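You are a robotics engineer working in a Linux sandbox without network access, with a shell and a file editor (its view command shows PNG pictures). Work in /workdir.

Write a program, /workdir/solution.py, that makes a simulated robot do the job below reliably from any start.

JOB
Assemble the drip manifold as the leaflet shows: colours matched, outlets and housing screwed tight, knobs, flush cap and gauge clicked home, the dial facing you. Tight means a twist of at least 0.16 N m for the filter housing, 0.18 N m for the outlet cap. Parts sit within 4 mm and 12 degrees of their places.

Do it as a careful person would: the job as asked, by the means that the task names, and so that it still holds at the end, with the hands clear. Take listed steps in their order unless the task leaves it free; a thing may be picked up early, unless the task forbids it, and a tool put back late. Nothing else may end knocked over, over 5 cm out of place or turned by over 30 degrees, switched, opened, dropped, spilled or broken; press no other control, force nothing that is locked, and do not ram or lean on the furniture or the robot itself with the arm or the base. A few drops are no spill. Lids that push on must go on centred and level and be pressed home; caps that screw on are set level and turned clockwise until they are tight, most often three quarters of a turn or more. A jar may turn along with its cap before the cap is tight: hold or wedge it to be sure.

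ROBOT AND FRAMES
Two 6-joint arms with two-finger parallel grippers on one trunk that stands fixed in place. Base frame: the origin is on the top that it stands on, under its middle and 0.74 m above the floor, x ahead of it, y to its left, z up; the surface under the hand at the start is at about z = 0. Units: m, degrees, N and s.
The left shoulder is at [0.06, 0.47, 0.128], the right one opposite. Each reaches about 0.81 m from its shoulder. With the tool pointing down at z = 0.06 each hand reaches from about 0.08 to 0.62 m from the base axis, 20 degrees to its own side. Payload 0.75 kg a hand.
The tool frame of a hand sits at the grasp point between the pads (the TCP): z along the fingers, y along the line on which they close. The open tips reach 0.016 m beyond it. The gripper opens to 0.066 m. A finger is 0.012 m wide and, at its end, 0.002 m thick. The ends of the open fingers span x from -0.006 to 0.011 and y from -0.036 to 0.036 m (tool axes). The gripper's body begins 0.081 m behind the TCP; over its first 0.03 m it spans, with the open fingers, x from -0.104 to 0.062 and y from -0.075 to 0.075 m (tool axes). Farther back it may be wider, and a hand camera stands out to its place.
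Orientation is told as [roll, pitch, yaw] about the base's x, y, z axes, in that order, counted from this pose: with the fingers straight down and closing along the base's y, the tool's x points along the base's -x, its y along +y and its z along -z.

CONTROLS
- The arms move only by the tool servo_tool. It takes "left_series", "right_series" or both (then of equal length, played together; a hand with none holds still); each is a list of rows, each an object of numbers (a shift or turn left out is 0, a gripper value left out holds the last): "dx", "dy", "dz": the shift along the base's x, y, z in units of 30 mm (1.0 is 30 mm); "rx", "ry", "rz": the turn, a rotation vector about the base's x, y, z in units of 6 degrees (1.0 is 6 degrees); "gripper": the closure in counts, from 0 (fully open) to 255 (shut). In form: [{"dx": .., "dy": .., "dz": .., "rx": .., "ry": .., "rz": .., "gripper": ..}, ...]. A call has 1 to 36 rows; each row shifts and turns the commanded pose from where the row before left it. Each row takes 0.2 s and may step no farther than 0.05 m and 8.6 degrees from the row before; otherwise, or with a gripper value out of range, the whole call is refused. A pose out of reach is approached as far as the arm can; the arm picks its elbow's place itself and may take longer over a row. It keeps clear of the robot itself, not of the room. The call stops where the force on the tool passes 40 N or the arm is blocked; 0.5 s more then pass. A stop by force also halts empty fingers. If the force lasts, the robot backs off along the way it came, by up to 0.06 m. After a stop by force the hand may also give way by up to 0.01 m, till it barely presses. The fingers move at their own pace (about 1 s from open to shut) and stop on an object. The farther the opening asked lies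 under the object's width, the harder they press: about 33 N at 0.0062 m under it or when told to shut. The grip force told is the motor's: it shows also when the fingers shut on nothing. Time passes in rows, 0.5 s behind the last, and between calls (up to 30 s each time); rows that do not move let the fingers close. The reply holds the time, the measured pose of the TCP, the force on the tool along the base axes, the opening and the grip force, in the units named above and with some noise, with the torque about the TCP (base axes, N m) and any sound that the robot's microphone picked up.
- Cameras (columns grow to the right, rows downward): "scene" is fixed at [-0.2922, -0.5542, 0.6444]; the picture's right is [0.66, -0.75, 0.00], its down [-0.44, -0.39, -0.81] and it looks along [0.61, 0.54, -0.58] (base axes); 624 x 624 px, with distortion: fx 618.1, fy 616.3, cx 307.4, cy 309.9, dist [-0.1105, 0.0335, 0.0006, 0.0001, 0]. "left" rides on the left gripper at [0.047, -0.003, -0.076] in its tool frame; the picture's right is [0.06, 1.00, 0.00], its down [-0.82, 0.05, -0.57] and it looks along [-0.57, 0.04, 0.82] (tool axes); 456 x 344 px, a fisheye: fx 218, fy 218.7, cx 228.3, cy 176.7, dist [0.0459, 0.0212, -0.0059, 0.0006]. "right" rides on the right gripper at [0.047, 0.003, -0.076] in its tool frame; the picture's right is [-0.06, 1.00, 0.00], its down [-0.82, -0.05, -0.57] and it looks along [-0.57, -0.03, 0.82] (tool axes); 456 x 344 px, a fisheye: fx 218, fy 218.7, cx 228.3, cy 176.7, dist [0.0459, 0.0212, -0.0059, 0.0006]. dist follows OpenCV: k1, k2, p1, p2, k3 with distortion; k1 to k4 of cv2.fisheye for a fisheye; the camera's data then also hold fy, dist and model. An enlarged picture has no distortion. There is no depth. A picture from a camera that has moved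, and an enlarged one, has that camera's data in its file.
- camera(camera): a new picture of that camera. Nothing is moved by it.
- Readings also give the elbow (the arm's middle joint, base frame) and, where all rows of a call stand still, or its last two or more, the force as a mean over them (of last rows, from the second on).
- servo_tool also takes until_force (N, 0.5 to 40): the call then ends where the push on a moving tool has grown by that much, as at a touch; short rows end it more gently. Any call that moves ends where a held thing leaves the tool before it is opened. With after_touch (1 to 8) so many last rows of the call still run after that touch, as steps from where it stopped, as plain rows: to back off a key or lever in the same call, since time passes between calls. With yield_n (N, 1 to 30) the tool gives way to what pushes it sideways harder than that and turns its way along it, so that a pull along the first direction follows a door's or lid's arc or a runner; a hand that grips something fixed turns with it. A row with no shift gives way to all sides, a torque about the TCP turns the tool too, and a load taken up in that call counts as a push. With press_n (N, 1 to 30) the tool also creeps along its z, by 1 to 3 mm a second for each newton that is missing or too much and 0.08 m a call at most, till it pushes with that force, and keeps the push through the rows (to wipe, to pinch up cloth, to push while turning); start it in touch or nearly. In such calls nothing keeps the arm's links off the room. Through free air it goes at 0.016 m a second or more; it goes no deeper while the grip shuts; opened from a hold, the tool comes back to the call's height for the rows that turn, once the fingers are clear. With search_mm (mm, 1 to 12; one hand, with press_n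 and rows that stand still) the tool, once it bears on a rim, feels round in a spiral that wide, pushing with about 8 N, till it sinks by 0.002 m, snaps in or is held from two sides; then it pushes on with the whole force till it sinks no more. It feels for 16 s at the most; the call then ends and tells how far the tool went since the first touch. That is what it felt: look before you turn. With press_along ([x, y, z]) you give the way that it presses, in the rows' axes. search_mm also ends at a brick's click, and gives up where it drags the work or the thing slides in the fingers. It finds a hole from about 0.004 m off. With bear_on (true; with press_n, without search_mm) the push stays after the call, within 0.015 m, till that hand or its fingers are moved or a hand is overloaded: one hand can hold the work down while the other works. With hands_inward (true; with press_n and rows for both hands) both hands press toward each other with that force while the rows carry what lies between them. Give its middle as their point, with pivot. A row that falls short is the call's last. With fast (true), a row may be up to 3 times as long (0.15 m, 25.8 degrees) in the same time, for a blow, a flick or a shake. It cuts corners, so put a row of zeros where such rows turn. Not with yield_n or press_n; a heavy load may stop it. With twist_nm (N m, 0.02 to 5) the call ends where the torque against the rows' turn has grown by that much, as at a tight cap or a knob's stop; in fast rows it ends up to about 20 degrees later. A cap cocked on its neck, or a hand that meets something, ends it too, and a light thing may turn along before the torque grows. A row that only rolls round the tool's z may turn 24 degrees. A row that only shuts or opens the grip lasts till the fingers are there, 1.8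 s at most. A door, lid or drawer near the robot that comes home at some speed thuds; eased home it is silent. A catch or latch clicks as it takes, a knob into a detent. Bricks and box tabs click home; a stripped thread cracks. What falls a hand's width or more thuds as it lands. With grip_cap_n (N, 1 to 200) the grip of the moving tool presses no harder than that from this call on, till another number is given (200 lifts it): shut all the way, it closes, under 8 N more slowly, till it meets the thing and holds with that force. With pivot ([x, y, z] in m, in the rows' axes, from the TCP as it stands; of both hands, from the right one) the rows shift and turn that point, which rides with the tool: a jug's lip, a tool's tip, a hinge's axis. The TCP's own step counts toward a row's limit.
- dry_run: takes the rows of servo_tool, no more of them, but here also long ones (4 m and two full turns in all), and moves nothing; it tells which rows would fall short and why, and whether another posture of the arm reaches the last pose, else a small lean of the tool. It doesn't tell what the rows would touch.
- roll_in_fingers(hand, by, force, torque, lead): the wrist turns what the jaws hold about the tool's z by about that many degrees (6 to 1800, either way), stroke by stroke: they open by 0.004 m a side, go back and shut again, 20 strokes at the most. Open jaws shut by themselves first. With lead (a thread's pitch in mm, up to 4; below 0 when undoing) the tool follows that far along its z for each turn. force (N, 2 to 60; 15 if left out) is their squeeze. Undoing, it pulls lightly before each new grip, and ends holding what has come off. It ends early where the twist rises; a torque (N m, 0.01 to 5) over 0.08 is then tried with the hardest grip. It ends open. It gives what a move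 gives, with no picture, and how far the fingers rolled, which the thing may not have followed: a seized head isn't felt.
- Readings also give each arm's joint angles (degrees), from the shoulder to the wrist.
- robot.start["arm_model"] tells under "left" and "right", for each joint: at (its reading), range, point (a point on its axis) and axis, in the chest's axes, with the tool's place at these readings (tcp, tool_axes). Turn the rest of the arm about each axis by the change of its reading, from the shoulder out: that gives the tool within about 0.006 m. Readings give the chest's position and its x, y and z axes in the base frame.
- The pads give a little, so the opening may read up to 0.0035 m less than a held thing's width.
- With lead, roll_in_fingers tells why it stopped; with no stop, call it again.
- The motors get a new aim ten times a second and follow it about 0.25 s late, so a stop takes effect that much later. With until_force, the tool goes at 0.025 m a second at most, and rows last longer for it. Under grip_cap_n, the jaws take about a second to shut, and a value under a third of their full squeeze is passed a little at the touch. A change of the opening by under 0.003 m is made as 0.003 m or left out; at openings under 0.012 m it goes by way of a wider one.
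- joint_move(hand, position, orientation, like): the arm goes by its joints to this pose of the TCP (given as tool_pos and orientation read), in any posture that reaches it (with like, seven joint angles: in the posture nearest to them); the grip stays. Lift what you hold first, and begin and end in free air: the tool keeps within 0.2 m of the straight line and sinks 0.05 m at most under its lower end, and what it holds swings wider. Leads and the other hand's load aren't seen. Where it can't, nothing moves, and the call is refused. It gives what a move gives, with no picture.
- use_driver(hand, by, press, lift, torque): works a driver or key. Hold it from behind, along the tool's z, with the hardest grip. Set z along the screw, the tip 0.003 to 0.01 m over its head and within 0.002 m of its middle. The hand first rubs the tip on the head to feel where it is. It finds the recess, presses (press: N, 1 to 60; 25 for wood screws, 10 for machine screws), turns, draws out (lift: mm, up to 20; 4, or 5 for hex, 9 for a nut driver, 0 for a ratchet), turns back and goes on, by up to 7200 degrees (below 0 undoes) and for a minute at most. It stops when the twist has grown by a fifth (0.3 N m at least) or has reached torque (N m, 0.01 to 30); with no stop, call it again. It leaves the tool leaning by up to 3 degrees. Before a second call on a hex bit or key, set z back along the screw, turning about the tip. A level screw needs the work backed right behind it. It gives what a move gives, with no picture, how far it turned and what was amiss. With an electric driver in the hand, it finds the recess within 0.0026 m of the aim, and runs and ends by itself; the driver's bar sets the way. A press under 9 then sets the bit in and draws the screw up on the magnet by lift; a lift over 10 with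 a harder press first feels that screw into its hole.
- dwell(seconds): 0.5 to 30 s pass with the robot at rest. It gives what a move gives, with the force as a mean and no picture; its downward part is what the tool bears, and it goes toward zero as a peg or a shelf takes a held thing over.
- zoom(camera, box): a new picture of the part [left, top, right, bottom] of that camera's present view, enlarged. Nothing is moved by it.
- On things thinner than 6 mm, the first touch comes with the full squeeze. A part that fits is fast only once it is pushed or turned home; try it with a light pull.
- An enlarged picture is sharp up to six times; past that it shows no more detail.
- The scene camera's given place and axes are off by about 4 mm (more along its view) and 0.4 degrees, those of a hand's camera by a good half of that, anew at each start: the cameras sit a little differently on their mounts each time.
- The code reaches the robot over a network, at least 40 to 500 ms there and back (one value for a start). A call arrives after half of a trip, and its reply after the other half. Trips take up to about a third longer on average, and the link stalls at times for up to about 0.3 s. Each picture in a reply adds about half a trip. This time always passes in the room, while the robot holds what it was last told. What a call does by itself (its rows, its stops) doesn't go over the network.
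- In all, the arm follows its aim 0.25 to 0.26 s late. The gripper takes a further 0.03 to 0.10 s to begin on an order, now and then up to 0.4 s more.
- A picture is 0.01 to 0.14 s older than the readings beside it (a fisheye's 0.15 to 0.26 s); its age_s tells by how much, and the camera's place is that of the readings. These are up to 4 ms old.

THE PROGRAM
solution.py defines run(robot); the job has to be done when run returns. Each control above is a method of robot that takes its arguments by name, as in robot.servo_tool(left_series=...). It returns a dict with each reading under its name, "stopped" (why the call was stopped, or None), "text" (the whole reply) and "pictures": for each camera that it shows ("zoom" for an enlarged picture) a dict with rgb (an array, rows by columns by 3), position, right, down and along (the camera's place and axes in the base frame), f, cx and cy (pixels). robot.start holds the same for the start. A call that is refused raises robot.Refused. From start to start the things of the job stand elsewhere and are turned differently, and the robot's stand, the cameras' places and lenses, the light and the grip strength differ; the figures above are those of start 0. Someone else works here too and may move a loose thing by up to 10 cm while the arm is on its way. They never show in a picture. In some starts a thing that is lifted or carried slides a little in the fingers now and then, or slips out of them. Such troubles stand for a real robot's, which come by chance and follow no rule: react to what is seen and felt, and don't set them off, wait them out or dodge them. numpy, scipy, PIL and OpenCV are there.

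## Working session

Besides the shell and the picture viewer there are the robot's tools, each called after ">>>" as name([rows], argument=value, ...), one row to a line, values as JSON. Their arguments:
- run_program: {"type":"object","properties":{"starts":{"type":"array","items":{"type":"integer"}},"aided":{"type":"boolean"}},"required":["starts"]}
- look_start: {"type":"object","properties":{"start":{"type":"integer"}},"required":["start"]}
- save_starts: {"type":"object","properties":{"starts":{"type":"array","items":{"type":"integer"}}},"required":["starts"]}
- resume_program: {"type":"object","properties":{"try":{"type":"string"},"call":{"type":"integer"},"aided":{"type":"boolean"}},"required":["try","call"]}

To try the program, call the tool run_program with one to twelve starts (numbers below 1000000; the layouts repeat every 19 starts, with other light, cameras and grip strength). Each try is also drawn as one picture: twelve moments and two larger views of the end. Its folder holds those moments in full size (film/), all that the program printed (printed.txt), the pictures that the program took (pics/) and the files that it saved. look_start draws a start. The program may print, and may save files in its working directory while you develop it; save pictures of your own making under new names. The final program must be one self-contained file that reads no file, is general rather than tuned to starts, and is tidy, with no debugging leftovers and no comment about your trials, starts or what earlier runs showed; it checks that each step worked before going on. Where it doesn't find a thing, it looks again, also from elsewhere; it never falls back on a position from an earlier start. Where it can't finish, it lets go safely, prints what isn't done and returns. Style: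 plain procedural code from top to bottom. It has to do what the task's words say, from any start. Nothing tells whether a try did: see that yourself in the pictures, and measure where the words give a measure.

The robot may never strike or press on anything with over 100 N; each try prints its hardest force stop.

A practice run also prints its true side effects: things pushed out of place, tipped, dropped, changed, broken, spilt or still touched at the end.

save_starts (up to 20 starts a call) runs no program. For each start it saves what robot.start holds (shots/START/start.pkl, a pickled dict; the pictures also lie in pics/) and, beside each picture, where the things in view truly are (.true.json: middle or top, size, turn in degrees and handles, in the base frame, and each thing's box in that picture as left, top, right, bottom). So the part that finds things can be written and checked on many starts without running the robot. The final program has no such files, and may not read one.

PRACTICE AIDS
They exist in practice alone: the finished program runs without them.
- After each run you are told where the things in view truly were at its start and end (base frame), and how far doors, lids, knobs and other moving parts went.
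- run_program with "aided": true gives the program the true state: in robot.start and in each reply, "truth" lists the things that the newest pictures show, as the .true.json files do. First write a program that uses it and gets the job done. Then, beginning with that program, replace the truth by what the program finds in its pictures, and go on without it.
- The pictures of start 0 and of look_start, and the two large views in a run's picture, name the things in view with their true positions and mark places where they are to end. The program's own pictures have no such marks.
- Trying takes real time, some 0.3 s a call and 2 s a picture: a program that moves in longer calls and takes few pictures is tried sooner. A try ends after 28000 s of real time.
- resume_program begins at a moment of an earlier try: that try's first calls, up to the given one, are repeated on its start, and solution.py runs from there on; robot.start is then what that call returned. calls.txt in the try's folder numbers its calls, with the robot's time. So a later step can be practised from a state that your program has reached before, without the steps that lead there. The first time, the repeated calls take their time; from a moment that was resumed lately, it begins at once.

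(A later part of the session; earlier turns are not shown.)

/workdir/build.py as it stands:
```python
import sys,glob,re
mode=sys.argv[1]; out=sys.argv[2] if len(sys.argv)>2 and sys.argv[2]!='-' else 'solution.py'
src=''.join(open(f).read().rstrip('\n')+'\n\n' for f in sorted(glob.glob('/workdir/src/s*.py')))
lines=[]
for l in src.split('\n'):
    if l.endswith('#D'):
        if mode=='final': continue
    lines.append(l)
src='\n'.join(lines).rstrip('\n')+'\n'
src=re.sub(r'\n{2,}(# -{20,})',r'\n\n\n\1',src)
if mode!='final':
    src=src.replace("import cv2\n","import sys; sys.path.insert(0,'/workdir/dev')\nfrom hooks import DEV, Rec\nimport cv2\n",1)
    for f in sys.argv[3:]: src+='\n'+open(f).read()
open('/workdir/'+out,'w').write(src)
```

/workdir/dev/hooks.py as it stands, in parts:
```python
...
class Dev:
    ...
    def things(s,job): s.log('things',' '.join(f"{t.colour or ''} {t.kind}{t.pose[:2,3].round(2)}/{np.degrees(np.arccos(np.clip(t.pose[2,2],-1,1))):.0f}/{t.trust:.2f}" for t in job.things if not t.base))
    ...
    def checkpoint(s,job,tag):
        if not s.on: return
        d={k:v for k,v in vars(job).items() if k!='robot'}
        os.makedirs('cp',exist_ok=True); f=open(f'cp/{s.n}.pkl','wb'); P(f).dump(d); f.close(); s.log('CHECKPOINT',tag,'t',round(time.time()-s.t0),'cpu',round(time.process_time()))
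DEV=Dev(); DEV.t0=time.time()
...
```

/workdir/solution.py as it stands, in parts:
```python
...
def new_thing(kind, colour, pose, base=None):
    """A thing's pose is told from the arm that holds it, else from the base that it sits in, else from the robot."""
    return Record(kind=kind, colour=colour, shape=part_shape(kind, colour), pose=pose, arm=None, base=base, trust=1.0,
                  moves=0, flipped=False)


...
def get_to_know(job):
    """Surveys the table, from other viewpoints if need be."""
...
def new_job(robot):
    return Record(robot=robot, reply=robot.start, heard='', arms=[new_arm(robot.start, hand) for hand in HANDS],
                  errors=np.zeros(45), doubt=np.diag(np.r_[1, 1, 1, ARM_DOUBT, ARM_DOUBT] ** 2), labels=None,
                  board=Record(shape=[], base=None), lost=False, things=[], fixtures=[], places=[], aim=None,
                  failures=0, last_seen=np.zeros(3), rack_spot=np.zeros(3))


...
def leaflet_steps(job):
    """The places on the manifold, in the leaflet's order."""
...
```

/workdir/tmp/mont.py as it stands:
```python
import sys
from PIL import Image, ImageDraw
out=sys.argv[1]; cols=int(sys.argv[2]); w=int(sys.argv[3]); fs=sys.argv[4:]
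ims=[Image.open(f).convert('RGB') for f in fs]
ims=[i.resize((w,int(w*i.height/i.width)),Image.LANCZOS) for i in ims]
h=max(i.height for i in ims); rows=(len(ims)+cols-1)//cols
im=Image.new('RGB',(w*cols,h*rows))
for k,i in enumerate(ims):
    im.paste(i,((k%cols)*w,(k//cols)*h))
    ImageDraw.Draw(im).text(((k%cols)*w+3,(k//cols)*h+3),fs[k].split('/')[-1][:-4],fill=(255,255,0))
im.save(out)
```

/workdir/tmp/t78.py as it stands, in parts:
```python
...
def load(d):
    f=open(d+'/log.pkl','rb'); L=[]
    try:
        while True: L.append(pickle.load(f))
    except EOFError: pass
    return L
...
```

```bash
cd /workdir; cat src/s8_plan.py; tail -130 runs/058_start147/calls.txt | tr '\n' ';'; ls runs/058_start147/pics/*.png | xargs -n1 basename | sort -n | tail -70 | tr '\n' ' '
```

```text
# ---------------------------------------------------------------- planning a move

# How a kind of thing is gripped, standing and otherwise: its width there and the fingertips' height on it (mm).
# A second way is a makeshift for a tight spot.
GRIPS = {'knob': ([(25.8, 3.5)], [(25.8, 8)]), 'insert': ([(25, 18)], [(25, 20.5)]), 'cap': ([(36, 7)], [(36, 12)]),
         'screen': ([(26, 33)], [(26, 33)]), 'housing': ([(46.2, 33)], [(46.2, 35)]),
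         'flush cap': ([(22, 3.5)], [(22, 8)]), 'gauge': ([(20.4, 38)], [(44, 45), (20, 12.5)]),
         'marker': ([(4, 79)], [(44, 85)])}
SPINS = [turned(z=spin * DEG) for spin in range(0, 360, 15)]
THIN = 0.005
BENT = 37 * DEG       # with a straighter elbow, the joints' friction alone comes near the force that stops the arm
FOLDED = 130 * DEG    # with an elbow bent further, the arm is stiff against the table and unsteady when it leans


def grasps_of(thing):
    """Widths, tool poses in the thing's frame, and costs. Flat things are taken by their faces where they stand."""
    upright = is_upright(thing.pose)
    yaws = (0,) if thing.kind in ROUND else (90, -90) if upright else (0, 180)
    for rank, (width, tips) in enumerate(np.array(GRIPS[thing.kind][not upright]) * MM):
        hand = hand_points(width + 0.004)
        leans = np.arange(15, 68, 7.5) if width < THIN else np.arange(-150, 151, 7.5)      # a thin tip stays in view
        ways = list(product(yaws, leans, [0]))
        if thing.kind == 'gauge' and width > 0.04:      # its round case can also be taken askew
            ways += product(yaws, (-90, 90), (-45, -30, -15, 15, 30, 45))
        for yaw, lean, skew in np.array(ways) * DEG:
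            height, depth = (tips + 0.006 * abs(np.sin(lean)), 0) if upright else (tips, 0.003)
            grasp = shifted(z=height) @ turned(x=skew) @ pointing((0, 0, 0), yaw, lean) @ shifted(z=depth - TIP)
            if clearance(carry(grasp, hand), thing.shape) > 0:
                low_camera = thing.kind in ROUND and not upright and lean < 0
                yield width, grasp, 8 * rank + 4 * abs(skew) + 6 * low_camera


def alike(thing, pose):
    """The poses in which a thing looks the same and can be gripped with the fingers level, or nearly so."""
    if thing.kind not in ROUND:
        return [pose]
    frames = [pose @ spin for spin in SPINS]
    return frames if abs(pose[2, 2]) > 0.9 else [frame for frame in frames if abs(frame[2, 1]) < 0.55]


def above_table(tool):
    """The pose, raised if need be so that the fingertips stay off the table."""
    lowest = carry(tool, [(-0.006, 0, TIP), (0.01, 0, TIP)])[:, 2].min()
    return shifted(z=max(0, 0.001 - lowest)) @ tool


def in_range(arm, tool, entry, bent=0.0):
    """Whether the arm reaches a pose, and the same so much higher, with a little to spare."""
    spare = unit((tool[:3, 3] - arm.shoulder) * (1, 1, 0)) * 0.005 + (0, 0, entry)
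    return min(leeway(arm, tool), leeway(arm, shifted(*spare) @ tool)) > 0 and joints_for(arm, tool)[2] > bent


def room_for(arm, solids, tool, hand):
    """The least room that the hand has on its way down to a pose."""
    if carry(tool, hand)[:, 2].min() < -0.002:
        return 0.0
    points = np.vstack([carry(raised(arm, tool, height), hand) for height in (0, 0.03, 0.07, 0.12)])
    return min(clearance(points, solids), carry(tool, HAND_BODY)[:, 2].min() - 0.006)


def room_in_turning(arm, solids, start, end, grasp, hand):
    """The least room that the hand has while it turns a thing on the spot."""
    tools = [turned_about(start, angle) @ start @ grasp for angle in np.linspace(0, difference(start, end)[5], 8)]
    if min(leeway(arm, tool) for tool in tools) < 0 or np.ptp([joints_for(arm, tool)[5] for tool in tools]) > np.pi:
        return 0.0
    return min(clearance(carry(tool, hand), solids) for tool in tools)


def cost_of_room(room):
    return ((0.012 - room) / 0.003) ** 2 if room > 0.0015 else np.inf


def free_turn(arm, solids, seat, grasp, hand):
    """How far the hand can go round a seat's axis from a grasp: back (below zero) and clockwise."""
    limits = []
    for sense in (-1, 1):
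        for angle in np.arange(10, 310, 10) * sense * DEG:
            tool = turned_about(seat, angle) @ seat @ grasp
            if (not in_range(arm, tool, 0.01, BENT) or sense * joints_for(arm, tool)[5] > 152 * DEG
                    or clearance(carry(tool, hand), solids) < 0.003):
                break
        limits.append(angle - sense * 10 * DEG)
    return limits


def best_frame(arm, solids, frames, grasp, hand, place=None):
    """The cost of the best of several poses for a thing in this grasp, and that pose."""
    entry, bent = (place.entry + 0.008, BENT) if place else (0.02, 0)
    options, best = [], (np.inf, None)
    for frame in frames:
        tool = above_table(frame @ grasp)
        if tilt_of(tool) < 67 * DEG and in_range(arm, tool, entry, bent):
            joints = joints_for(arm, tool)
            facing = place.view * angle_between(tool[:3, 0] * (1, 1, 0), place.camera) if place else 0.6 * joints[5]
            failures = sum(is_near(moved_to(failed, failed[:3, 3] * (1, 1, 0) + tool[:3, 3] * UP), tool, 0.03, 25 * DEG)
                           for failed in arm.failed)
            leaning = (tilt_of(tool) / (15 * DEG)) ** 2 * (1 + max(joints[2] - FOLDED, 0) / (10 * DEG))
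            cost = leaning + 20 * abs(tool[2, 1]) + abs(facing) + 0.5 * abs(joints[3]) + 2 * failures ** 2
            options.append((cost, frame, tool))
    for cost, frame, tool in sorted(options, key=lambda option: option[0]):
        if cost >= best[0]:
            break
        cost += cost_of_room(room_for(arm, solids, tool, hand))
        if cost < best[0]:
            best = cost, frame
    if place and place.twist and best[0] < np.inf:
        back, forth = free_turn(arm, solids, best[1], grasp, hand)
        return best[0] + (200 * DEG / (forth - back + DEG)) ** 2, best[1]
    return best


def plan_move(job, arms, thing, frames, place=None):
    """The best arm and grasp for taking a thing to one of these poses, if there is any."""
    def least_cost(grip):
        tilts = min(tilt_of(start @ grip[1]) for start in starts), tilt_of(frames[0] @ grip[1])
        return grip[2] + (norm(tilts) / (15 * DEG)) ** 2

    solids, starts, best = obstacles(job, thing), alike(thing, pose_of(job, thing)), None
    for width, grasp, awkward in sorted(grasps_of(thing), key=least_cost):
        if least_cost((width, grasp, awkward)) > (best.cost if best else 42):
            break
        for arm, gap in product(arms, (0.02, 0.012)):
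            opening = min(width + gap, 0.066)
            leaving = hand_points(min(width + 0.011, 0.066))
            cost, start = best_frame(arm, solids, starts, grasp, hand_points(opening),
                                     place if thing.base is job.board else None)
            more, end = best_frame(arm, solids, frames, grasp, leaving, place) if cost < np.inf else (np.inf, None)
            cost += more + awkward + 2 * (gap < 0.02)
            if cost < np.inf and thing.base is job.board:
                cost += cost_of_room(room_in_turning(arm, solids, start, end, grasp, leaving))
            if cost < (best.cost if best else np.inf):
                best = Record(cost=cost, arm=arm, thing=thing, grasp=grasp, start=start, end=end, width=width,
                              opening=opening, room=room_for(arm, solids, end @ grasp, leaving),
                              tilt=tilt_of(end @ grasp))
    return best


def free_spots(job, thing, arm):
    """Spots on the table with room round them and within an arm's easy reach, the best first."""
    solids, spots = obstacles(job, thing), []
    here = pose_of(job, thing)[:3, 3]
    near = here if norm((here - arm.shoulder)[:2]) < 0.5 else (0.22, 0)
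    for x in np.arange(0.1, 0.5, 0.02):
        for y in np.arange(-0.4, 0.41, 0.02):
            if 0.24 < np.hypot(x - arm.shoulder[0], y - arm.shoulder[1]) < 0.55:
                room = clearance(np.array([(x, y, 0.01), (x, y, 0.06)]), solids, 0.07)
                if room > 0.035:
                    spots.append((np.hypot(x - near[0], y - near[1]) - 3 * room, x, y))
    return [shifted(x, y) for _, x, y in sorted(spots)]


def mounting_grasps(thing, tilt):
    """The grasps for mounting a thing that rests at this tilt: from above, or, if it lies, aslant by its upper end."""
    grasps = grasps_of(new_thing(thing.kind, thing.colour, turned(y=tilt * DEG)))
    return [(width, grasp) for width, grasp, awkward in grasps
            if abs(tilt_of(grasp) - 45 * DEG * bool(tilt)) < DEG and not awkward]


def plan_setting_down(job, thing, arm, tilt):
    """A move to a spot from which this arm can take the thing on."""
    def handy(frame):
        return any(best_frame(arm, solids, alike(thing, frame), grasp, hand_points(min(width + 0.02, 0.066)))[0]
                   < (20 if tilt else 3) for width, grasp in onward)

    rest, solids, plans = resting(thing.shape, turned(y=tilt * DEG)), obstacles(job, thing), []
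    onward, turn = mounting_grasps(thing, tilt), abs(np.arccos(pose_of(job, thing)[2, 2]) - abs(tilt) * DEG)
    for rank, spot in enumerate(free_spots(job, thing, arm)[5 * max(thing.moves - 1, 0)::4][:12]):
        frames = [spot @ spin @ rest for spin in SPINS]
        frames = list(filter(handy, frames)) if tilt else frames * handy(frames[0])
        plan = plan_move(job, job.arms, thing, frames) if frames else None
        if plan:
            plans.append((plan.cost + rank / 2, rank, plan))
            if plan.room > 0.008 and plan.tilt < 10 * DEG + turn / 2:
                break
    return min(plans)[2] if plans else None


672 1304.1 s servo_tool;673 1304.2 s camera;674 1307.3 s servo_tool;675 1307.4 s zoom;676 1308.9 s servo_tool;677 1310.2 s servo_tool;678 1311.3 s servo_tool;679 1318.5 s servo_tool;680 1320.0 s servo_tool;681 1321.3 s servo_tool;682 1322.1 s servo_tool;683 1323.2 s servo_tool;684 1323.4 s zoom;685 1325.3 s servo_tool;686 1325.5 s zoom;687 1329.4 s servo_tool;688 1329.6 s camera;689 1330.4 s zoom;690 1333.5 s servo_tool;691 1333.6 s zoom;692 1335.6 s servo_tool;693 1337.5 s servo_tool;694 1337.6 s zoom;695 1344.3 s servo_tool;696 1344.4 s zoom;697 1347.2 s servo_tool;698 1348.7 s servo_tool;699 1349.6 s servo_tool;700 1350.6 s servo_tool;701 1352.1 s servo_tool;702 1357.6 s servo_tool;703 1357.8 s camera;704 1358.3 s zoom;705 1361.4 s servo_tool;706 1361.6 s zoom;707 1363.5 s servo_tool;708 1365.4 s servo_tool;709 1365.6 s zoom;710 1369.8 s servo_tool;711 1370.0 s camera;712 1372.4 s servo_tool;713 1372.6 s zoom;714 1376.0 s servo_tool;715 1376.2 s zoom;716 1379.5 s servo_tool;717 1382.5 s servo_tool;718 1385.6 s servo_tool;719 1385.8 s zoom;720 1387.3 s servo_tool;721 1388.3 s servo_tool;722 1389.6 s servo_tool;723 1395.5 s servo_tool;724 1396.4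 s servo_tool;725 1397.9 s servo_tool;726 1405.8 s servo_tool;727 1407.0 s servo_tool;728 1407.2 s camera;729 1409.9 s servo_tool;730 1412.4 s servo_tool;731 1413.9 s servo_tool;732 1421.8 s servo_tool;733 1423.1 s servo_tool;734 1424.0 s servo_tool;735 1425.0 s servo_tool;736 1432.9 s servo_tool;737 1434.2 s servo_tool;738 1434.3 s camera;739 1437.0 s servo_tool;740 1438.5 s servo_tool;741 1446.5 s servo_tool;742 1447.7 s servo_tool;743 1448.6 s servo_tool;744 1449.7 s servo_tool;745 1457.7 s servo_tool;746 1459.0 s servo_tool;747 1459.2 s camera;748 1461.8 s servo_tool;749 1463.6 s servo_tool;750 1471.5 s servo_tool;751 1472.7 s servo_tool;752 1475.2 s servo_tool;753 1476.0 s servo_tool;754 1477.1 s servo_tool;755 1477.3 s zoom;756 1479.0 s servo_tool;757 1485.9 s servo_tool;758 1486.1 s camera;759 1486.6 s zoom;760 1489.7 s servo_tool;761 1489.9 s zoom;762 1491.3 s servo_tool;763 1493.2 s servo_tool;764 1493.4 s zoom;765 1498.2 s servo_tool;766 1498.3 s camera;767 1500.8 s servo_tool;768 1500.9 s zoom;769 1503.4 s servo_tool;770 1505.7 s servo_tool;771 1507.8 s servo_tool;772 1515.1 s servo_tool;773 1516.4 s servo_tool;774 1519.5 s servo_tool;775 1520.3 s servo_tool;776 1521.4 s servo_tool;777 1521.6 s zoom;778 1523.3 s servo_tool;779 1542.5 s servo_tool;780 1542.7 s camera;781 1553.9 s servo_tool;782 1554.0 s camera;783 1554.7 s zoom;784 1555.9 s servo_tool;785 1557.8 s servo_tool;786 1559.8 s servo_tool;787 1560.0 s camera;788 1578.9 s servo_tool;789 1579.1 s camera;790 1596.8 s servo_tool;791 1596.9 s camera;792 1615.3 s servo_tool;793 1615.5 s camera;794 1633.1 s servo_tool;795 1633.3 s camera;796 1650.4 s servo_tool;797 1650.6 s camera;798 1668.8 s servo_tool;799 1669.0 s camera;800 1681.5 s servo_tool;801 1683.0 s servo_tool;560_right.png 568_right.png 574_right.png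 581_right.png 588_right.png 596_zoom.png 599_right.png 600_zoom.png 602_zoom.png 605_zoom.png 607_right.png 609_zoom.png 624_right.png 633_right.png 643_right.png 651_right.png 659_zoom.png 662_right.png 663_zoom.png 665_zoom.png 668_zoom.png 670_right.png 673_zoom.png 684_right.png 694_right.png 703_right.png 712_right.png 719_zoom.png 723_left.png 724_zoom.png 726_zoom.png 729_zoom.png 731_left.png 733_zoom.png 743_zoom.png 745_zoom.png 747_left.png 748_zoom.png 750_zoom.png 753_zoom.png 755_zoom.png 762_left.png 763_zoom.png 765_zoom.png 768_zoom.png 770_left.png 772_zoom.png 774_zoom.png 779_zoom.png 788_left.png 798_left.png 808_left.png 816_zoom.png 819_left.png 820_zoom.png 822_zoom.png 825_zoom.png 827_left.png 829_zoom.png 838_zoom.png 842_left.png 844_left.png 845_zoom.png 849_left.png 851_left.png 853_left.png 855_left.png 858_left.png 860_left.png 862_left.png 
```

View /workdir/runs/058_start147/film.png

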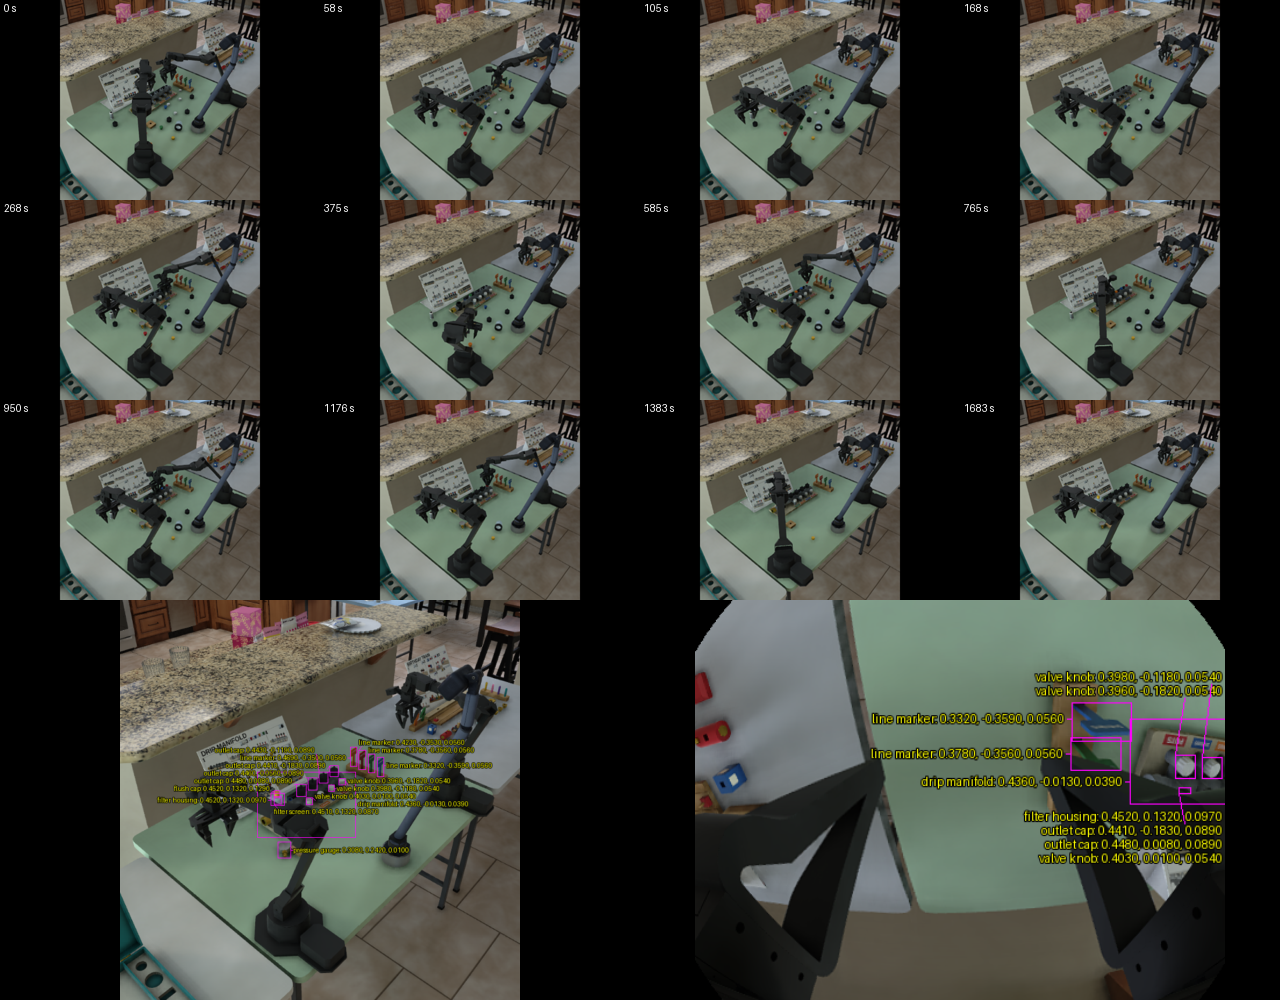

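```bash
cd /workdir && P=runs/058_start147/pics; python tmp/mont.py tmp/m1.png 3 500 $P/842_left.png $P/844_left.png $P/845_zoom.png $P/849_left.png $P/851_left.png $P/853_left.png $P/855_left.png $P/858_left.png $P/860_left.png; ls tmp/*.py | tail -40 | tr '\n' ' '; cat dev/hooks.py
```

```text
tmp/ed.py tmp/ed1.py tmp/ed2.py tmp/ed3.py tmp/ed4.py tmp/ed5.py tmp/final.py tmp/final_044.py tmp/final_048.py tmp/final_058.py tmp/lint.py tmp/mont.py tmp/sub.py tmp/t78.py tmp/t79.py import pickle, numpy as np, cv2, time, os
def mk(*a): return DEV.Solid(*a)
def mr(): return DEV.Record()
class P(pickle.Pickler):
    def reducer_override(s,o): return (mk,tuple(o)) if type(o).__name__=='Solid' else (mr,(),vars(o)) if type(o).__name__=='Record' else NotImplemented
class Dev:
    n=0; on=False; last=None; ims=[]; f=None; rob=None; k=0
    def log(s,*a):
        if not s.on: return
        if s.f is None: s.f=open('dev.txt','w')
        t=[(np.array2string(np.asarray(x,float),precision=2,suppress_small=True,max_line_width=300) if isinstance(x,(np.ndarray,list)) and np.asarray(x).dtype.kind in 'fi' else f'{x:.2f}' if isinstance(x,float) else str(x)) for x in a]
        s.f.write(f'#{s.calls()} '+' '.join(t)+'\n'); s.f.flush()
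    def things(s,job): s.log('things',' '.join(f"{t.colour or ''} {t.kind}{t.pose[:2,3].round(2)}/{np.degrees(np.arccos(np.clip(t.pose[2,2],-1,1))):.0f}/{t.trust:.2f}" for t in job.things if not t.base))
    def state(s,job,arm,tag,*a):
        r=job.reply; h=arm.hand; s.log(tag,*a,'t',r['clock'],'F',np.array(r.get(h+'_mean force',r[h+'_ft_force'])),'T',np.array(r[h+'_wrist_torque']),'open',r[h+'_opening']*1e3,r[h+'_grip_force'])
    def calls(s): return s.n
    def overlay(s,pic,uv,good): pic['_ov']=(uv,good)
    def keep(s,pic): pic.setdefault('_ovs',[]).append(pic.pop('_ov',(np.zeros((0,2)),np.zeros(0,bool))))
    def draw(s,pic):
        if '_ov' in pic: s.keep(pic)
        im=np.clip(pic['rgb'].astype(np.float32)*1.25,0,255).astype(np.uint8)
        for uv,good in pic.get('_ovs',[]):
            for p,g in zip(uv,good):
                if abs(p).max()<2000: cv2.circle(im,(int(round(p[0])),int(round(p[1]))),0 if g else 1,(0,255,0) if g else (255,0,255),-1)
        return im
    def show(s,pic,tag):
        if not s.on: return
        os.makedirs('ov',exist_ok=True); s.k+=1
        cv2.imwrite(f'ov/{pic.get("_n",0):04d}_{tag.replace(" ","_")}.jpg',s.draw(pic)[...,::-1],[1,88])
    def case(s,job,arm,pic,tag,**kw):
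        if not s.on: return
        d={k:v for k,v in vars(job).items() if k!='robot'}; p={k:v for k,v in pic.items() if k not in('rays','sorts','_ovs','_ov','hidden')}; p['soft']={}
        os.makedirs('cases',exist_ok=True); f=open(f'cases/{pic.get("_n",0):04d}_{tag.replace(" ","_")}.pkl','wb'); P(f).dump((d,arm,p,kw)); f.close()
    def checkpoint(s,job,tag):
        if not s.on: return
        d={k:v for k,v in vars(job).items() if k!='robot'}
        os.makedirs('cp',exist_ok=True); f=open(f'cp/{s.n}.pkl','wb'); P(f).dump(d); f.close(); s.log('CHECKPOINT',tag,'t',round(time.time()-s.t0),'cpu',round(time.process_time()))
DEV=Dev(); DEV.t0=time.time()
class Rec:
    def __init__(s,robot,n=0):
        s.r=robot; s.start=robot.start; s.Refused=robot.Refused; s.f=open('log.pkl','wb'); DEV.n=n; DEV.on=True; s._w('start',{},robot.start)
    def _w(s,n,kw,r):
        r=dict(r)
        if 'pictures' in r: r['pictures']={c:{k:(v if k!='rgb' else None) for k,v in p.items()} for c,p in r['pictures'].items()}
        r.pop('scene',0); r.pop('left',0); r.pop('right',0); r.pop('zoom',0)
        pickle.dump((n,kw,r),s.f); s.f.flush()
    def __getattr__(s,n):
        fn=getattr(s.r,n)
        def g(**kw):
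            try: r=fn(**kw)
            except s.Refused as e:
                DEV.log('REFUSED',n,e); raise
            DEV.n+=1; s._w(n,kw,r)
            for p in r.get('pictures',{}).values(): p['_n']=DEV.n
            return r
        return g
```

View /workdir/tmp/m1.png

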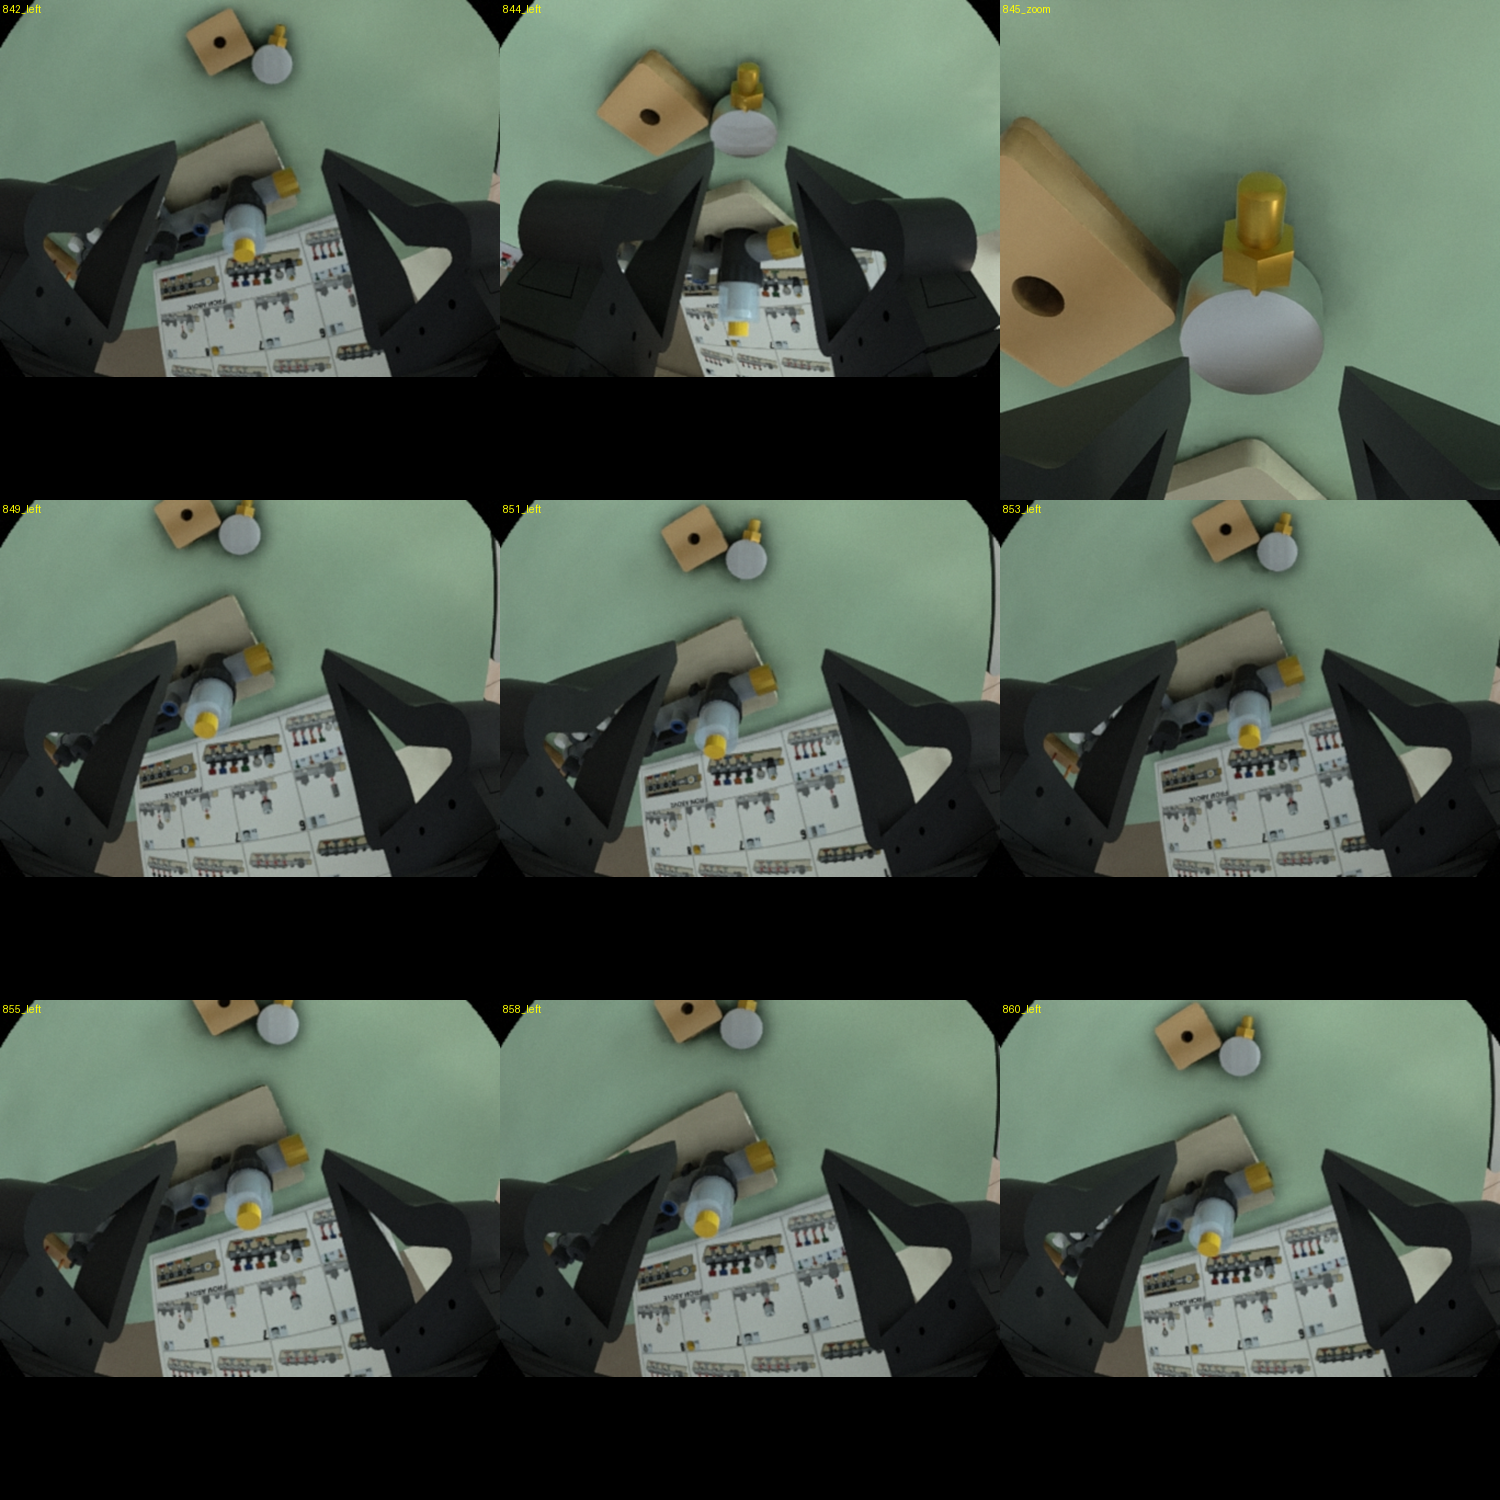

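```bash
cd /workdir && grep -n "STEP 15" -A32 runs/042_start90/dev.txt | grep -v "board\|^.*miss" | cut -c1-220; grep "things" runs/042_start90/dev.txt | cut -c1-900; ls runs/*_start{14,33,52,71,90,109,128} -d; ls dev; cat dev/t77.py | head -30; python - <<'E'
import json,glob
for f in sorted(glob.glob('/workdir/shots/14/pics/*.true.json'))[:1]:
    for t in json.load(open(f)): print(str(t)[:200])
E
```

```text
#56 things  rack[ 0.4  -0.36]/0/1.72 blue insert[ 0.32 -0.02]/0/0.98  stand[0.27 0.19]/0/0.97  gauge[0.28 0.27]/90/0.97  knob[ 0.33 -0.07]/0/0.89  knob[ 0.31 -0.19]/0/0.94 red insert[0.23 0.29]/0/0.90  knob[ 0.38 -0.29]/0/0.92  cap[0.2  0.07]/0/1.01  housing[0.09 0.11]/96/0.99 green insert[0.19 0.17]/0/0.93  cap[ 0.25 -0.28]/0/0.94  knob[ 0.22 -0.02]/0/0.93  cap[ 0.16 -0.1 ]/0/0.96  cap[0.46 0.36]/0/1.05  screen[0.54 0.33]/0/0.93 orange insert[0.13 0.34]/0/0.93  flush cap[0.07 0.19]/0/0.82  gauge[0.62 0.37]/90/0.60  knob[0.57 0.43]/0/0.49  knob[0.6  0.44]/0/0.53
runs/036_start33
runs/038_start52
runs/042_start90
runs/044_start109
runs/048_start128
__pycache__
ba.py
ba1.py
ba2.py
ba3.py
ba4.py
ba5.py
base.py
bias.py
coarse.py
f.sh
fric.py
hooks.py
kin.py
lag.py
lg.py
mani.py
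off.py
rec.py
t1.py
t10.py
t11.py
t12.py
t13.py
t14.py
t15.py
t16.py
t17.py
t18.py
t19.py
t2.py
t20.py
t21.py
t22.py
t23.py
t24.py
t25.py
t26.py
t27.py
t28.py
t29.py
t3.py
t30.py
t31.py
t32.py
t33.py
t34.py
t35.py
t36.py
t37.py
t38.py
t39.py
t4.py
t40.py
t41.py
t42.py
t43.py
t44.py
t45.py
t46.py
t47.py
t48.py
t49.py
t5.py
t50.py
t51.py
t52.py
t53.py
t54.py
t55.py
t56.py
t57.py
t58.py
t59.py
t6.py
t60.py
t61.py
t62.py
t63.py
t64.py
t65.py
t66.py
t67.py
t68.py
t69.py
t7.py
t70.py
t71.py
t72.py
t73.py
t74.py
t75.py
t76.py
t77.py
t8.py
t9.py
vis.py
import sys; sys.path.insert(0,'/workdir/dev')
from off import *
out=[]; ims=[]
DEV.log=lambda *a: out.append(a) if a[0]=='rest' else None
for d,ns in (('045_start121','614 684 694 706 718 777 800 984'),('045_start123','242'),('045_start116','921 943 963')):
    for n in ns.split():
        f=glob.glob(f'/workdir/runs/{d}/cases/{int(n):04d}_look*')[0]
        job,arm,pic,kw=case(f); t=job.things[kw['i']]; m=refine(job,pic,t,3)
        sort_pixels(arm,pic); c=t.pose[2,2]; t0=time.time(); r=rests_otherwise(job,pic,t); o=out[-1]
        print(d,n,t.kind,f'm {m:.2f} cos {c:.1f} so_far {o[1]:.2f} best {max(o[2]):.2f} cos {o[3]:.1f}','OTHER' if r else '',f'{time.time()-t0:.1f}s')
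        pic.pop('_ovs',0); refine(job,pic,t); ims.append(cv2.resize(DEV.draw(pic),(260,260),interpolation=cv2.INTER_AREA))
mont(ims,6,'/workdir/tmp/m.png')
time_s
thingsls: cannot access 'runs/*_start14': No such file or directory
ls: cannot access 'runs/*_start71': No such file or directory
```

```bash
cd /workdir && cat dev/off.py; tail -40 runs/042_start90/dev.txt | cut -c1-200; ls runs/042_start90/cp | sort -n | tr '\n' ' '; for r in 036_start33 038_start52; do echo $r; grep -n "STEP 15" -A25 runs/$r/dev.txt | grep -v "board\|miss" | cut -c1-200; done
```

```text
import sys; sys.path.insert(0,'/workdir'); sys.path.insert(0,'/workdir/dev')
import pickle, json, glob, time, os
from solution import *
DEV.Solid=Solid; DEV.Record=Record; from types import SimpleNamespace
np.set_printoptions(precision=2,suppress=True,linewidth=220)
def truth(s):
    T={}
    for f in glob.glob(f'/workdir/shots/{s%19}/pics/*.true.json'):
        for t in json.load(open(f))['things']: T[(t['name'],tuple(t['centre']))]=t
    return list(T.values())
class Fake:
    def camera(s,camera): return {'pictures':{camera:s.pic}}
def newjob(start):
    job=SimpleNamespace(robot=Fake(),reply=start,arms=[new_arm(start,h) for h in HANDS],errors=np.zeros(45),things=[])
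    job.doubt=np.diag(np.r_[.02,.02,.05,ARM_DOUBT,ARM_DOUBT]**2); job.manifold=manifold_shape(list(COLOURS)); return job
def trueboard(s):
    m=[t for t in truth(s) if t['name']=='drip manifold'][0]
    return shifted(*m['centre'])@turned(z=(m['yaw']+90)*DEG)@shifted(.012,.022,-.039)
def mont(ims,cols,out):
    h=max(i.shape[0] for i in ims); w=max(i.shape[1] for i in ims); M=np.zeros((h*((len(ims)+cols-1)//cols),w*cols,3),np.uint8)
    for k,i in enumerate(ims): M[k//cols*h:k//cols*h+i.shape[0],k%cols*w:k%cols*w+i.shape[1]]=i
    cv2.imwrite(out,M[...,::-1])
def edge_of_mask(im,pic):
    e=cv2.morphologyEx(pic['hidden'].astype(np.uint8),cv2.MORPH_GRADIENT,np.ones((2,2),np.uint8))>0; im[e]=(255,255,0); return im
def case(f):
    d,arm,pic,kw=pickle.load(open(f,'rb')); job=upgrade(SimpleNamespace(**d)); place_picture(job,arm,pic); return job,arm,pic,kw
def verbose(): DEV.log=lambda *a: print(*[np.round(x,2) if isinstance(x,(float,np.ndarray)) else x for x in a])
def sortim(sorts):
    pal=np.array(list(PALETTE.values())+[(0,0,0),(255,0,255)],float); pal[SORTS.index('white')]=(200,200,200)
    return np.clip(pal[sorts]*1.3,0,255).astype(np.uint8)
#124 miss [ 0.13 -0.04  1.05] [-0.21  0.12 -0.13]
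#125 shut t 236.80 F [-1.55 -2.96  4.93] T [ 0.3  -0.16 -0.04] open 24.80 33.40
#127 in hand [-0.47 -0.08 -2.3   0.04  0.04  0.13] match 0.54 51
#128 CHECKPOINT over knob t 282 cpu 22
#129 board right match 0.93 337 surprise 0.63 move [-0.51 -0.1   0.05] [ 0.01 -0.    0.05]
#131 board right match 0.78 318 surprise 1.26 move [0.07 0.48 0.  ] [-0.01 -0.07 -0.  ]
#131 in hand [-0.16 -0.04 -3.09  0.04  0.04  0.13] match 0.56 37
#131 line up [-2.11 -1.68  7.2 ]
#132 line up [ 0.78 -0.85  3.39]
#133 dip [-0.45 -0.18  7.09] aim 6.00 t 249.00 F [ 0.7 -0.8  7.2] T [-0.08  0.12  0.01] open 24.80 33.00
#134 dip [-0.35 -0.18  6.89] aim 2.00 t 250.00 F [ -8.4 -10.1   5.7] T [ 0.25 -0.18  0.02] open 24.80 33.10
#135 scribbled [-0.39 -0.63  0.19] t 257.30 F [-5.3 -5.9  0.1] T [ 0.32 -0.26 -0.01] open 24.80 33.00
#135 sunk [-0.39 -0.63  0.19] t 257.30 F [-5.3 -5.9  0.1] T [ 0.32 -0.26 -0.01] open 24.80 33.00
#136 pressed 12  t 260.40 F [ 0.71 -0.24 14.99] T [-0.2   0.28  0.04] open 24.80 33.20
#140 board right match 0.78 363 surprise 0.63 move [-0.    0.12  0.19] [ 0.01 -0.06  0.02]
#140 check 0.49 51 [-0.21  0.06  0.54 -0.02 -0.05  0.  ]
#146    reply: None | heard snap []
#146 pressed 20 snap t 276.20 F [ 2.12  0.37 22.77] T [-0.41  0.5   0.06] open 3.70 0.50
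#149 CHECKPOINT STEP 3 knob t 320 cpu 23
#149 TAKE None knob right [ 0.33 -0.07 -0.  ] cost 3.78 tilts 0.00 0.00 room 7.15 t 280.60
#152 look 0.48 likeness 0.93 1.00
#152 miss [  4.6    4.34 -56.86] [ 0.05  0.18 -0.05]
#154 look 0.53 likeness 0.90 1.00
#154 miss [-1.72 -0.88 -0.67] [ 0.06 -0.22  0.09]
#155 shut t 290.90 F [1.65 0.85 6.39] T [-0.27  0.26  0.  ] open 24.50 33.30
#157 in hand [ 0.93  0.05 -0.18 -0.17 -0.06 -0.09] match 0.41 39
#158 CHECKPOINT over knob t 337 cpu 25
#159 board right match 0.89 284 surprise 0.75 move [-0.63 -0.02 -0.24] [0.01 0.02 0.04]
#161 board right match 0.81 249 surprise 0.87 move [-0.01  0.2   0.24] [ 0.   -0.07  0.03]
#161 in hand [ 1.15  0.05 -0.63 -0.16 -0.06 -0.09] match 0.59 39
#161 line up [-0.6   0.38  7.36]
#162 dip [-1.63 -0.27  8.47] aim 8.36 t 300.30 F [ 0.6 -1.   5.1] T [-0.14  0.26  0.  ] open 24.50 32.90
#163 dip [-1.4  -0.27  8.27] aim 4.36 t 301.40 F [-0.6 -1.8  7.3] T [ 0.05 -0.01  0.02] open 24.50 33.10
#164 scribbled [-2.2  -0.31  1.78] t 308.70 F [-2.7 -4.6  0.4] T [ 0.34 -0.29 -0.01] open 24.50 32.90
#164 sunk [-2.2  -0.31  1.78] t 308.70 F [-2.7 -4.6  0.4] T [ 0.34 -0.29 -0.01] open 24.50 32.90
#165 pressed 12  t 311.70 F [ 1.03 -0.98 15.09] T [-0.17  0.37  0.01] open 24.50 32.90
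#169 board right match 0.74 289 surprise 0.66 move [-0.85  0.02  0.08] [ 0.04 -0.04 -0.16]
#169 check 0.56 57 [-0.12  0.16  1.15 -0.16 -0.03  0.  ]
#175    reply: None | heard snap []
#175 pressed 20 snap t 327.50 F [-2.11 -2.59 22.86] T [-0.36  0.55  0.  ] open 5.30 0.10
56.pkl 66.pkl 88.pkl 98.pkl 119.pkl 128.pkl 149.pkl 158.pkl 036_start33
563:#701 CHECKPOINT STEP 15 gauge t 3015 cpu 65
564-#701 TAKE None gauge left [0.28 0.26 0.01] cost 8.68 tilts 0.00 0.00 room 12.00 t 1616.80
565-#704 look 0.76 likeness 0.97 0.97
567-#706 look 0.79 likeness 0.94 0.97
569-#708 look 0.84 likeness 0.93 0.95
571-#709 shut t 1633.30 F [-0.07 -0.38  5.55] T [-0.03  0.06  0.01] open 19.80 33.10
572-#711 in hand [ 0.78  0.49 -2.34  0.18  1.13 -0.06] match 0.61 64
573-#713 in hand [ 0.94  0.5  -3.02  0.19  1.53 -0.03] match 0.71 72
574-#715 down [-1.36  5.7   0.86] t 1645.80 F [-2.7  2.5 21.9] T [0.18 0.28 0.01] open 19.80 32.90
575-#718 TAKE None gauge left [0.24 0.31 0.01] cost 23.64 tilts 37.50 52.50 room 7.05 t 1650.30
576-#720 gone knob [ 0.33  0.27 -0.  ]
577-#721 look 0.96 likeness 0.95 1.00
579-#723 look 0.95 likeness 0.78 1.00
581-#725 look 0.99 likeness 0.75 1.00
583-#726 shut t 1670.30 F [-1.97 -3.64 21.25] T [-0.12  0.23  0.05] open 42.90 33.20
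584-#728 in hand [-2.19  0.37  1.25  0.13  0.04 -0.34] match 0.73 44
585-#729 CHECKPOINT over gauge t 3111 cpu 70
588-#732 slid? 0.36 0.39 28
038_start52
602:#739 CHECKPOINT STEP 15 gauge t 1642 cpu 65
603-#739 TAKE None gauge left [0.28 0.26 0.01] cost 4.30 tilts 0.00 0.00 room 12.00 t 1384.40
604-#742 look 0.84 likeness 0.95 1.00
606-#744 look 0.73 likeness 0.92 1.00
608-#745 shut t 1394.40 F [ 1.32 -1.07  5.93] T [0.14 0.24 0.02] open 42.70 33.40
609-#747 in hand [ 2.02 -0.47 -1.65 -0.03 -3.03 -0.22] match 0.64 79
610-#749 in hand [ 2.34 -0.34 -1.72 -0.01 -4.19 -0.29] match 0.66 81
611-#751 down [-0.43  1.56  0.51] t 1405.20 F [-0.9  1.6 23.4] T [0.17 0.17 0.05] open 42.70 32.10
612-#754 TAKE None gauge left [0.28 0.3  0.01] cost 24.87 tilts 45.00 45.00 room 9.91 t 1408.70
613-#757 look 0.97 likeness 0.96 1.00
615-#759 look 0.99 likeness 0.81 0.99
617-#761 look 0.99 likeness 0.82 1.00
619-#762 shut t 1424.60 F [-4.59 -0.31 13.76] T [-0.1   0.   -0.09] open 42.70 32.60
620-#764 in hand [-0.13 -0.   -0.66 -0.84 -0.5  -1.06] match 0.62 29
621-#765 CHECKPOINT over gauge t 1690 cpu 69
624-#768 slid? 0.34 [0.32 0.31 0.31 0.27 0.25] [21. 21. 23. 23. 21.]
625-#768 in hand [-0.22 -0.01 -0.75 -0.84 -0.56 -1.05] match 0.34 22
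626-#768 line up [-1.19 -0.07  8.65]
627-#769 line up [1.01 0.73 3.94]
```

```bash
cd /workdir && cat > exp/e22.py <<'E'
def at_gauge(job):
    job.places=leaflet_steps(job)
    job.things=[t for t in job.things if t.kind in ('rack','marker','stand') or t.kind=='gauge' and t.trust>0.8]
    for p in job.places[:15]:
        p.done=True; p.thing=new_thing(p.kind,p.colour,p.frame,job.board); job.things.append(p.thing)
    return job
def run(robot):
    job=new_job(robot); get_to_know(job); job.places=leaflet_steps(job); DEV.checkpoint(job,'surveyed')
E
python build.py dev solution.py exp/common.py exp/e22.py
```

```text
(no output)
```

>>> run_program(starts=[147])

```text
start 147: the program ran to its end; ended at 96 s after 56 calls; force stops 0; side effects: none; picture: runs/059_start147/film.png
truly, at the start (base frame, m): drip manifold middle [0.439, -0.015, 0.039], turned -91.0 degrees; filter screen middle [0.535, 0.332, 0.029], turned 91.0 degrees; flow insert middle [0.188, 0.174, 0.013], turned 56.0 degrees; line marker middle [0.378, -0.356, 0.056], turned -86.0 degrees; flow insert middle [0.133, 0.343, 0.013], turned -104.0 degrees; line marker middle [0.469, -0.35, 0.056], turned -86.0 degrees; flow insert middle [0.318, -0.023, 0.013], turned 162.0 degrees; line marker middle [0.332, -0.359, 0.056], turned -86.0 degrees; flow insert middle [0.228, 0.292, 0.013], turned -9.0 degrees; line marker middle [0.423, -0.353, 0.056], turned -86.0 degrees; filter housing middle [0.106, 0.082, 0.025], turned -58.0 degrees; flush cap middle [0.066, 0.192, 0.008], turned -62.0 degrees; pressure gauge middle [0.308, 0.242, 0.01], turned 51.0 degrees; outlet cap middle [0.204, 0.07, 0.021], turned -16.0 degrees; valve knob middle [0.33, -0.071, 0.008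], turned 76.0 degrees; outlet cap middle [0.457, 0.365, 0.021], turned -50.0 degrees
truly, at the end (base frame, m): drip manifold middle [0.439, -0.015, 0.039], turned -91.0 degrees; filter screen middle [0.535, 0.332, 0.029], turned 91.0 degrees; flow insert middle [0.188, 0.174, 0.013], turned 56.0 degrees; line marker middle [0.378, -0.356, 0.056], turned -86.0 degrees; flow insert middle [0.133, 0.343, 0.013], turned -104.0 degrees; line marker middle [0.469, -0.35, 0.056], turned -86.0 degrees; flow insert middle [0.318, -0.023, 0.013], turned 162.0 degrees; line marker middle [0.332, -0.359, 0.056], turned -86.0 degrees; flow insert middle [0.228, 0.292, 0.013], turned -9.0 degrees; line marker middle [0.423, -0.353, 0.056], turned -86.0 degrees; filter housing middle [0.106, 0.082, 0.025], turned -58.0 degrees; flush cap middle [0.066, 0.192, 0.008], turned -62.0 degrees; pressure gauge middle [0.308, 0.242, 0.01], turned 51.0 degrees; outlet cap middle [0.204, 0.07, 0.021], turned -16.0 degrees; valve knob middle [0.33, -0.071, 0.008], turned 76.0 degrees; outlet cap middle [0.457, 0.365, 0.021], turned -50.0 degrees
```

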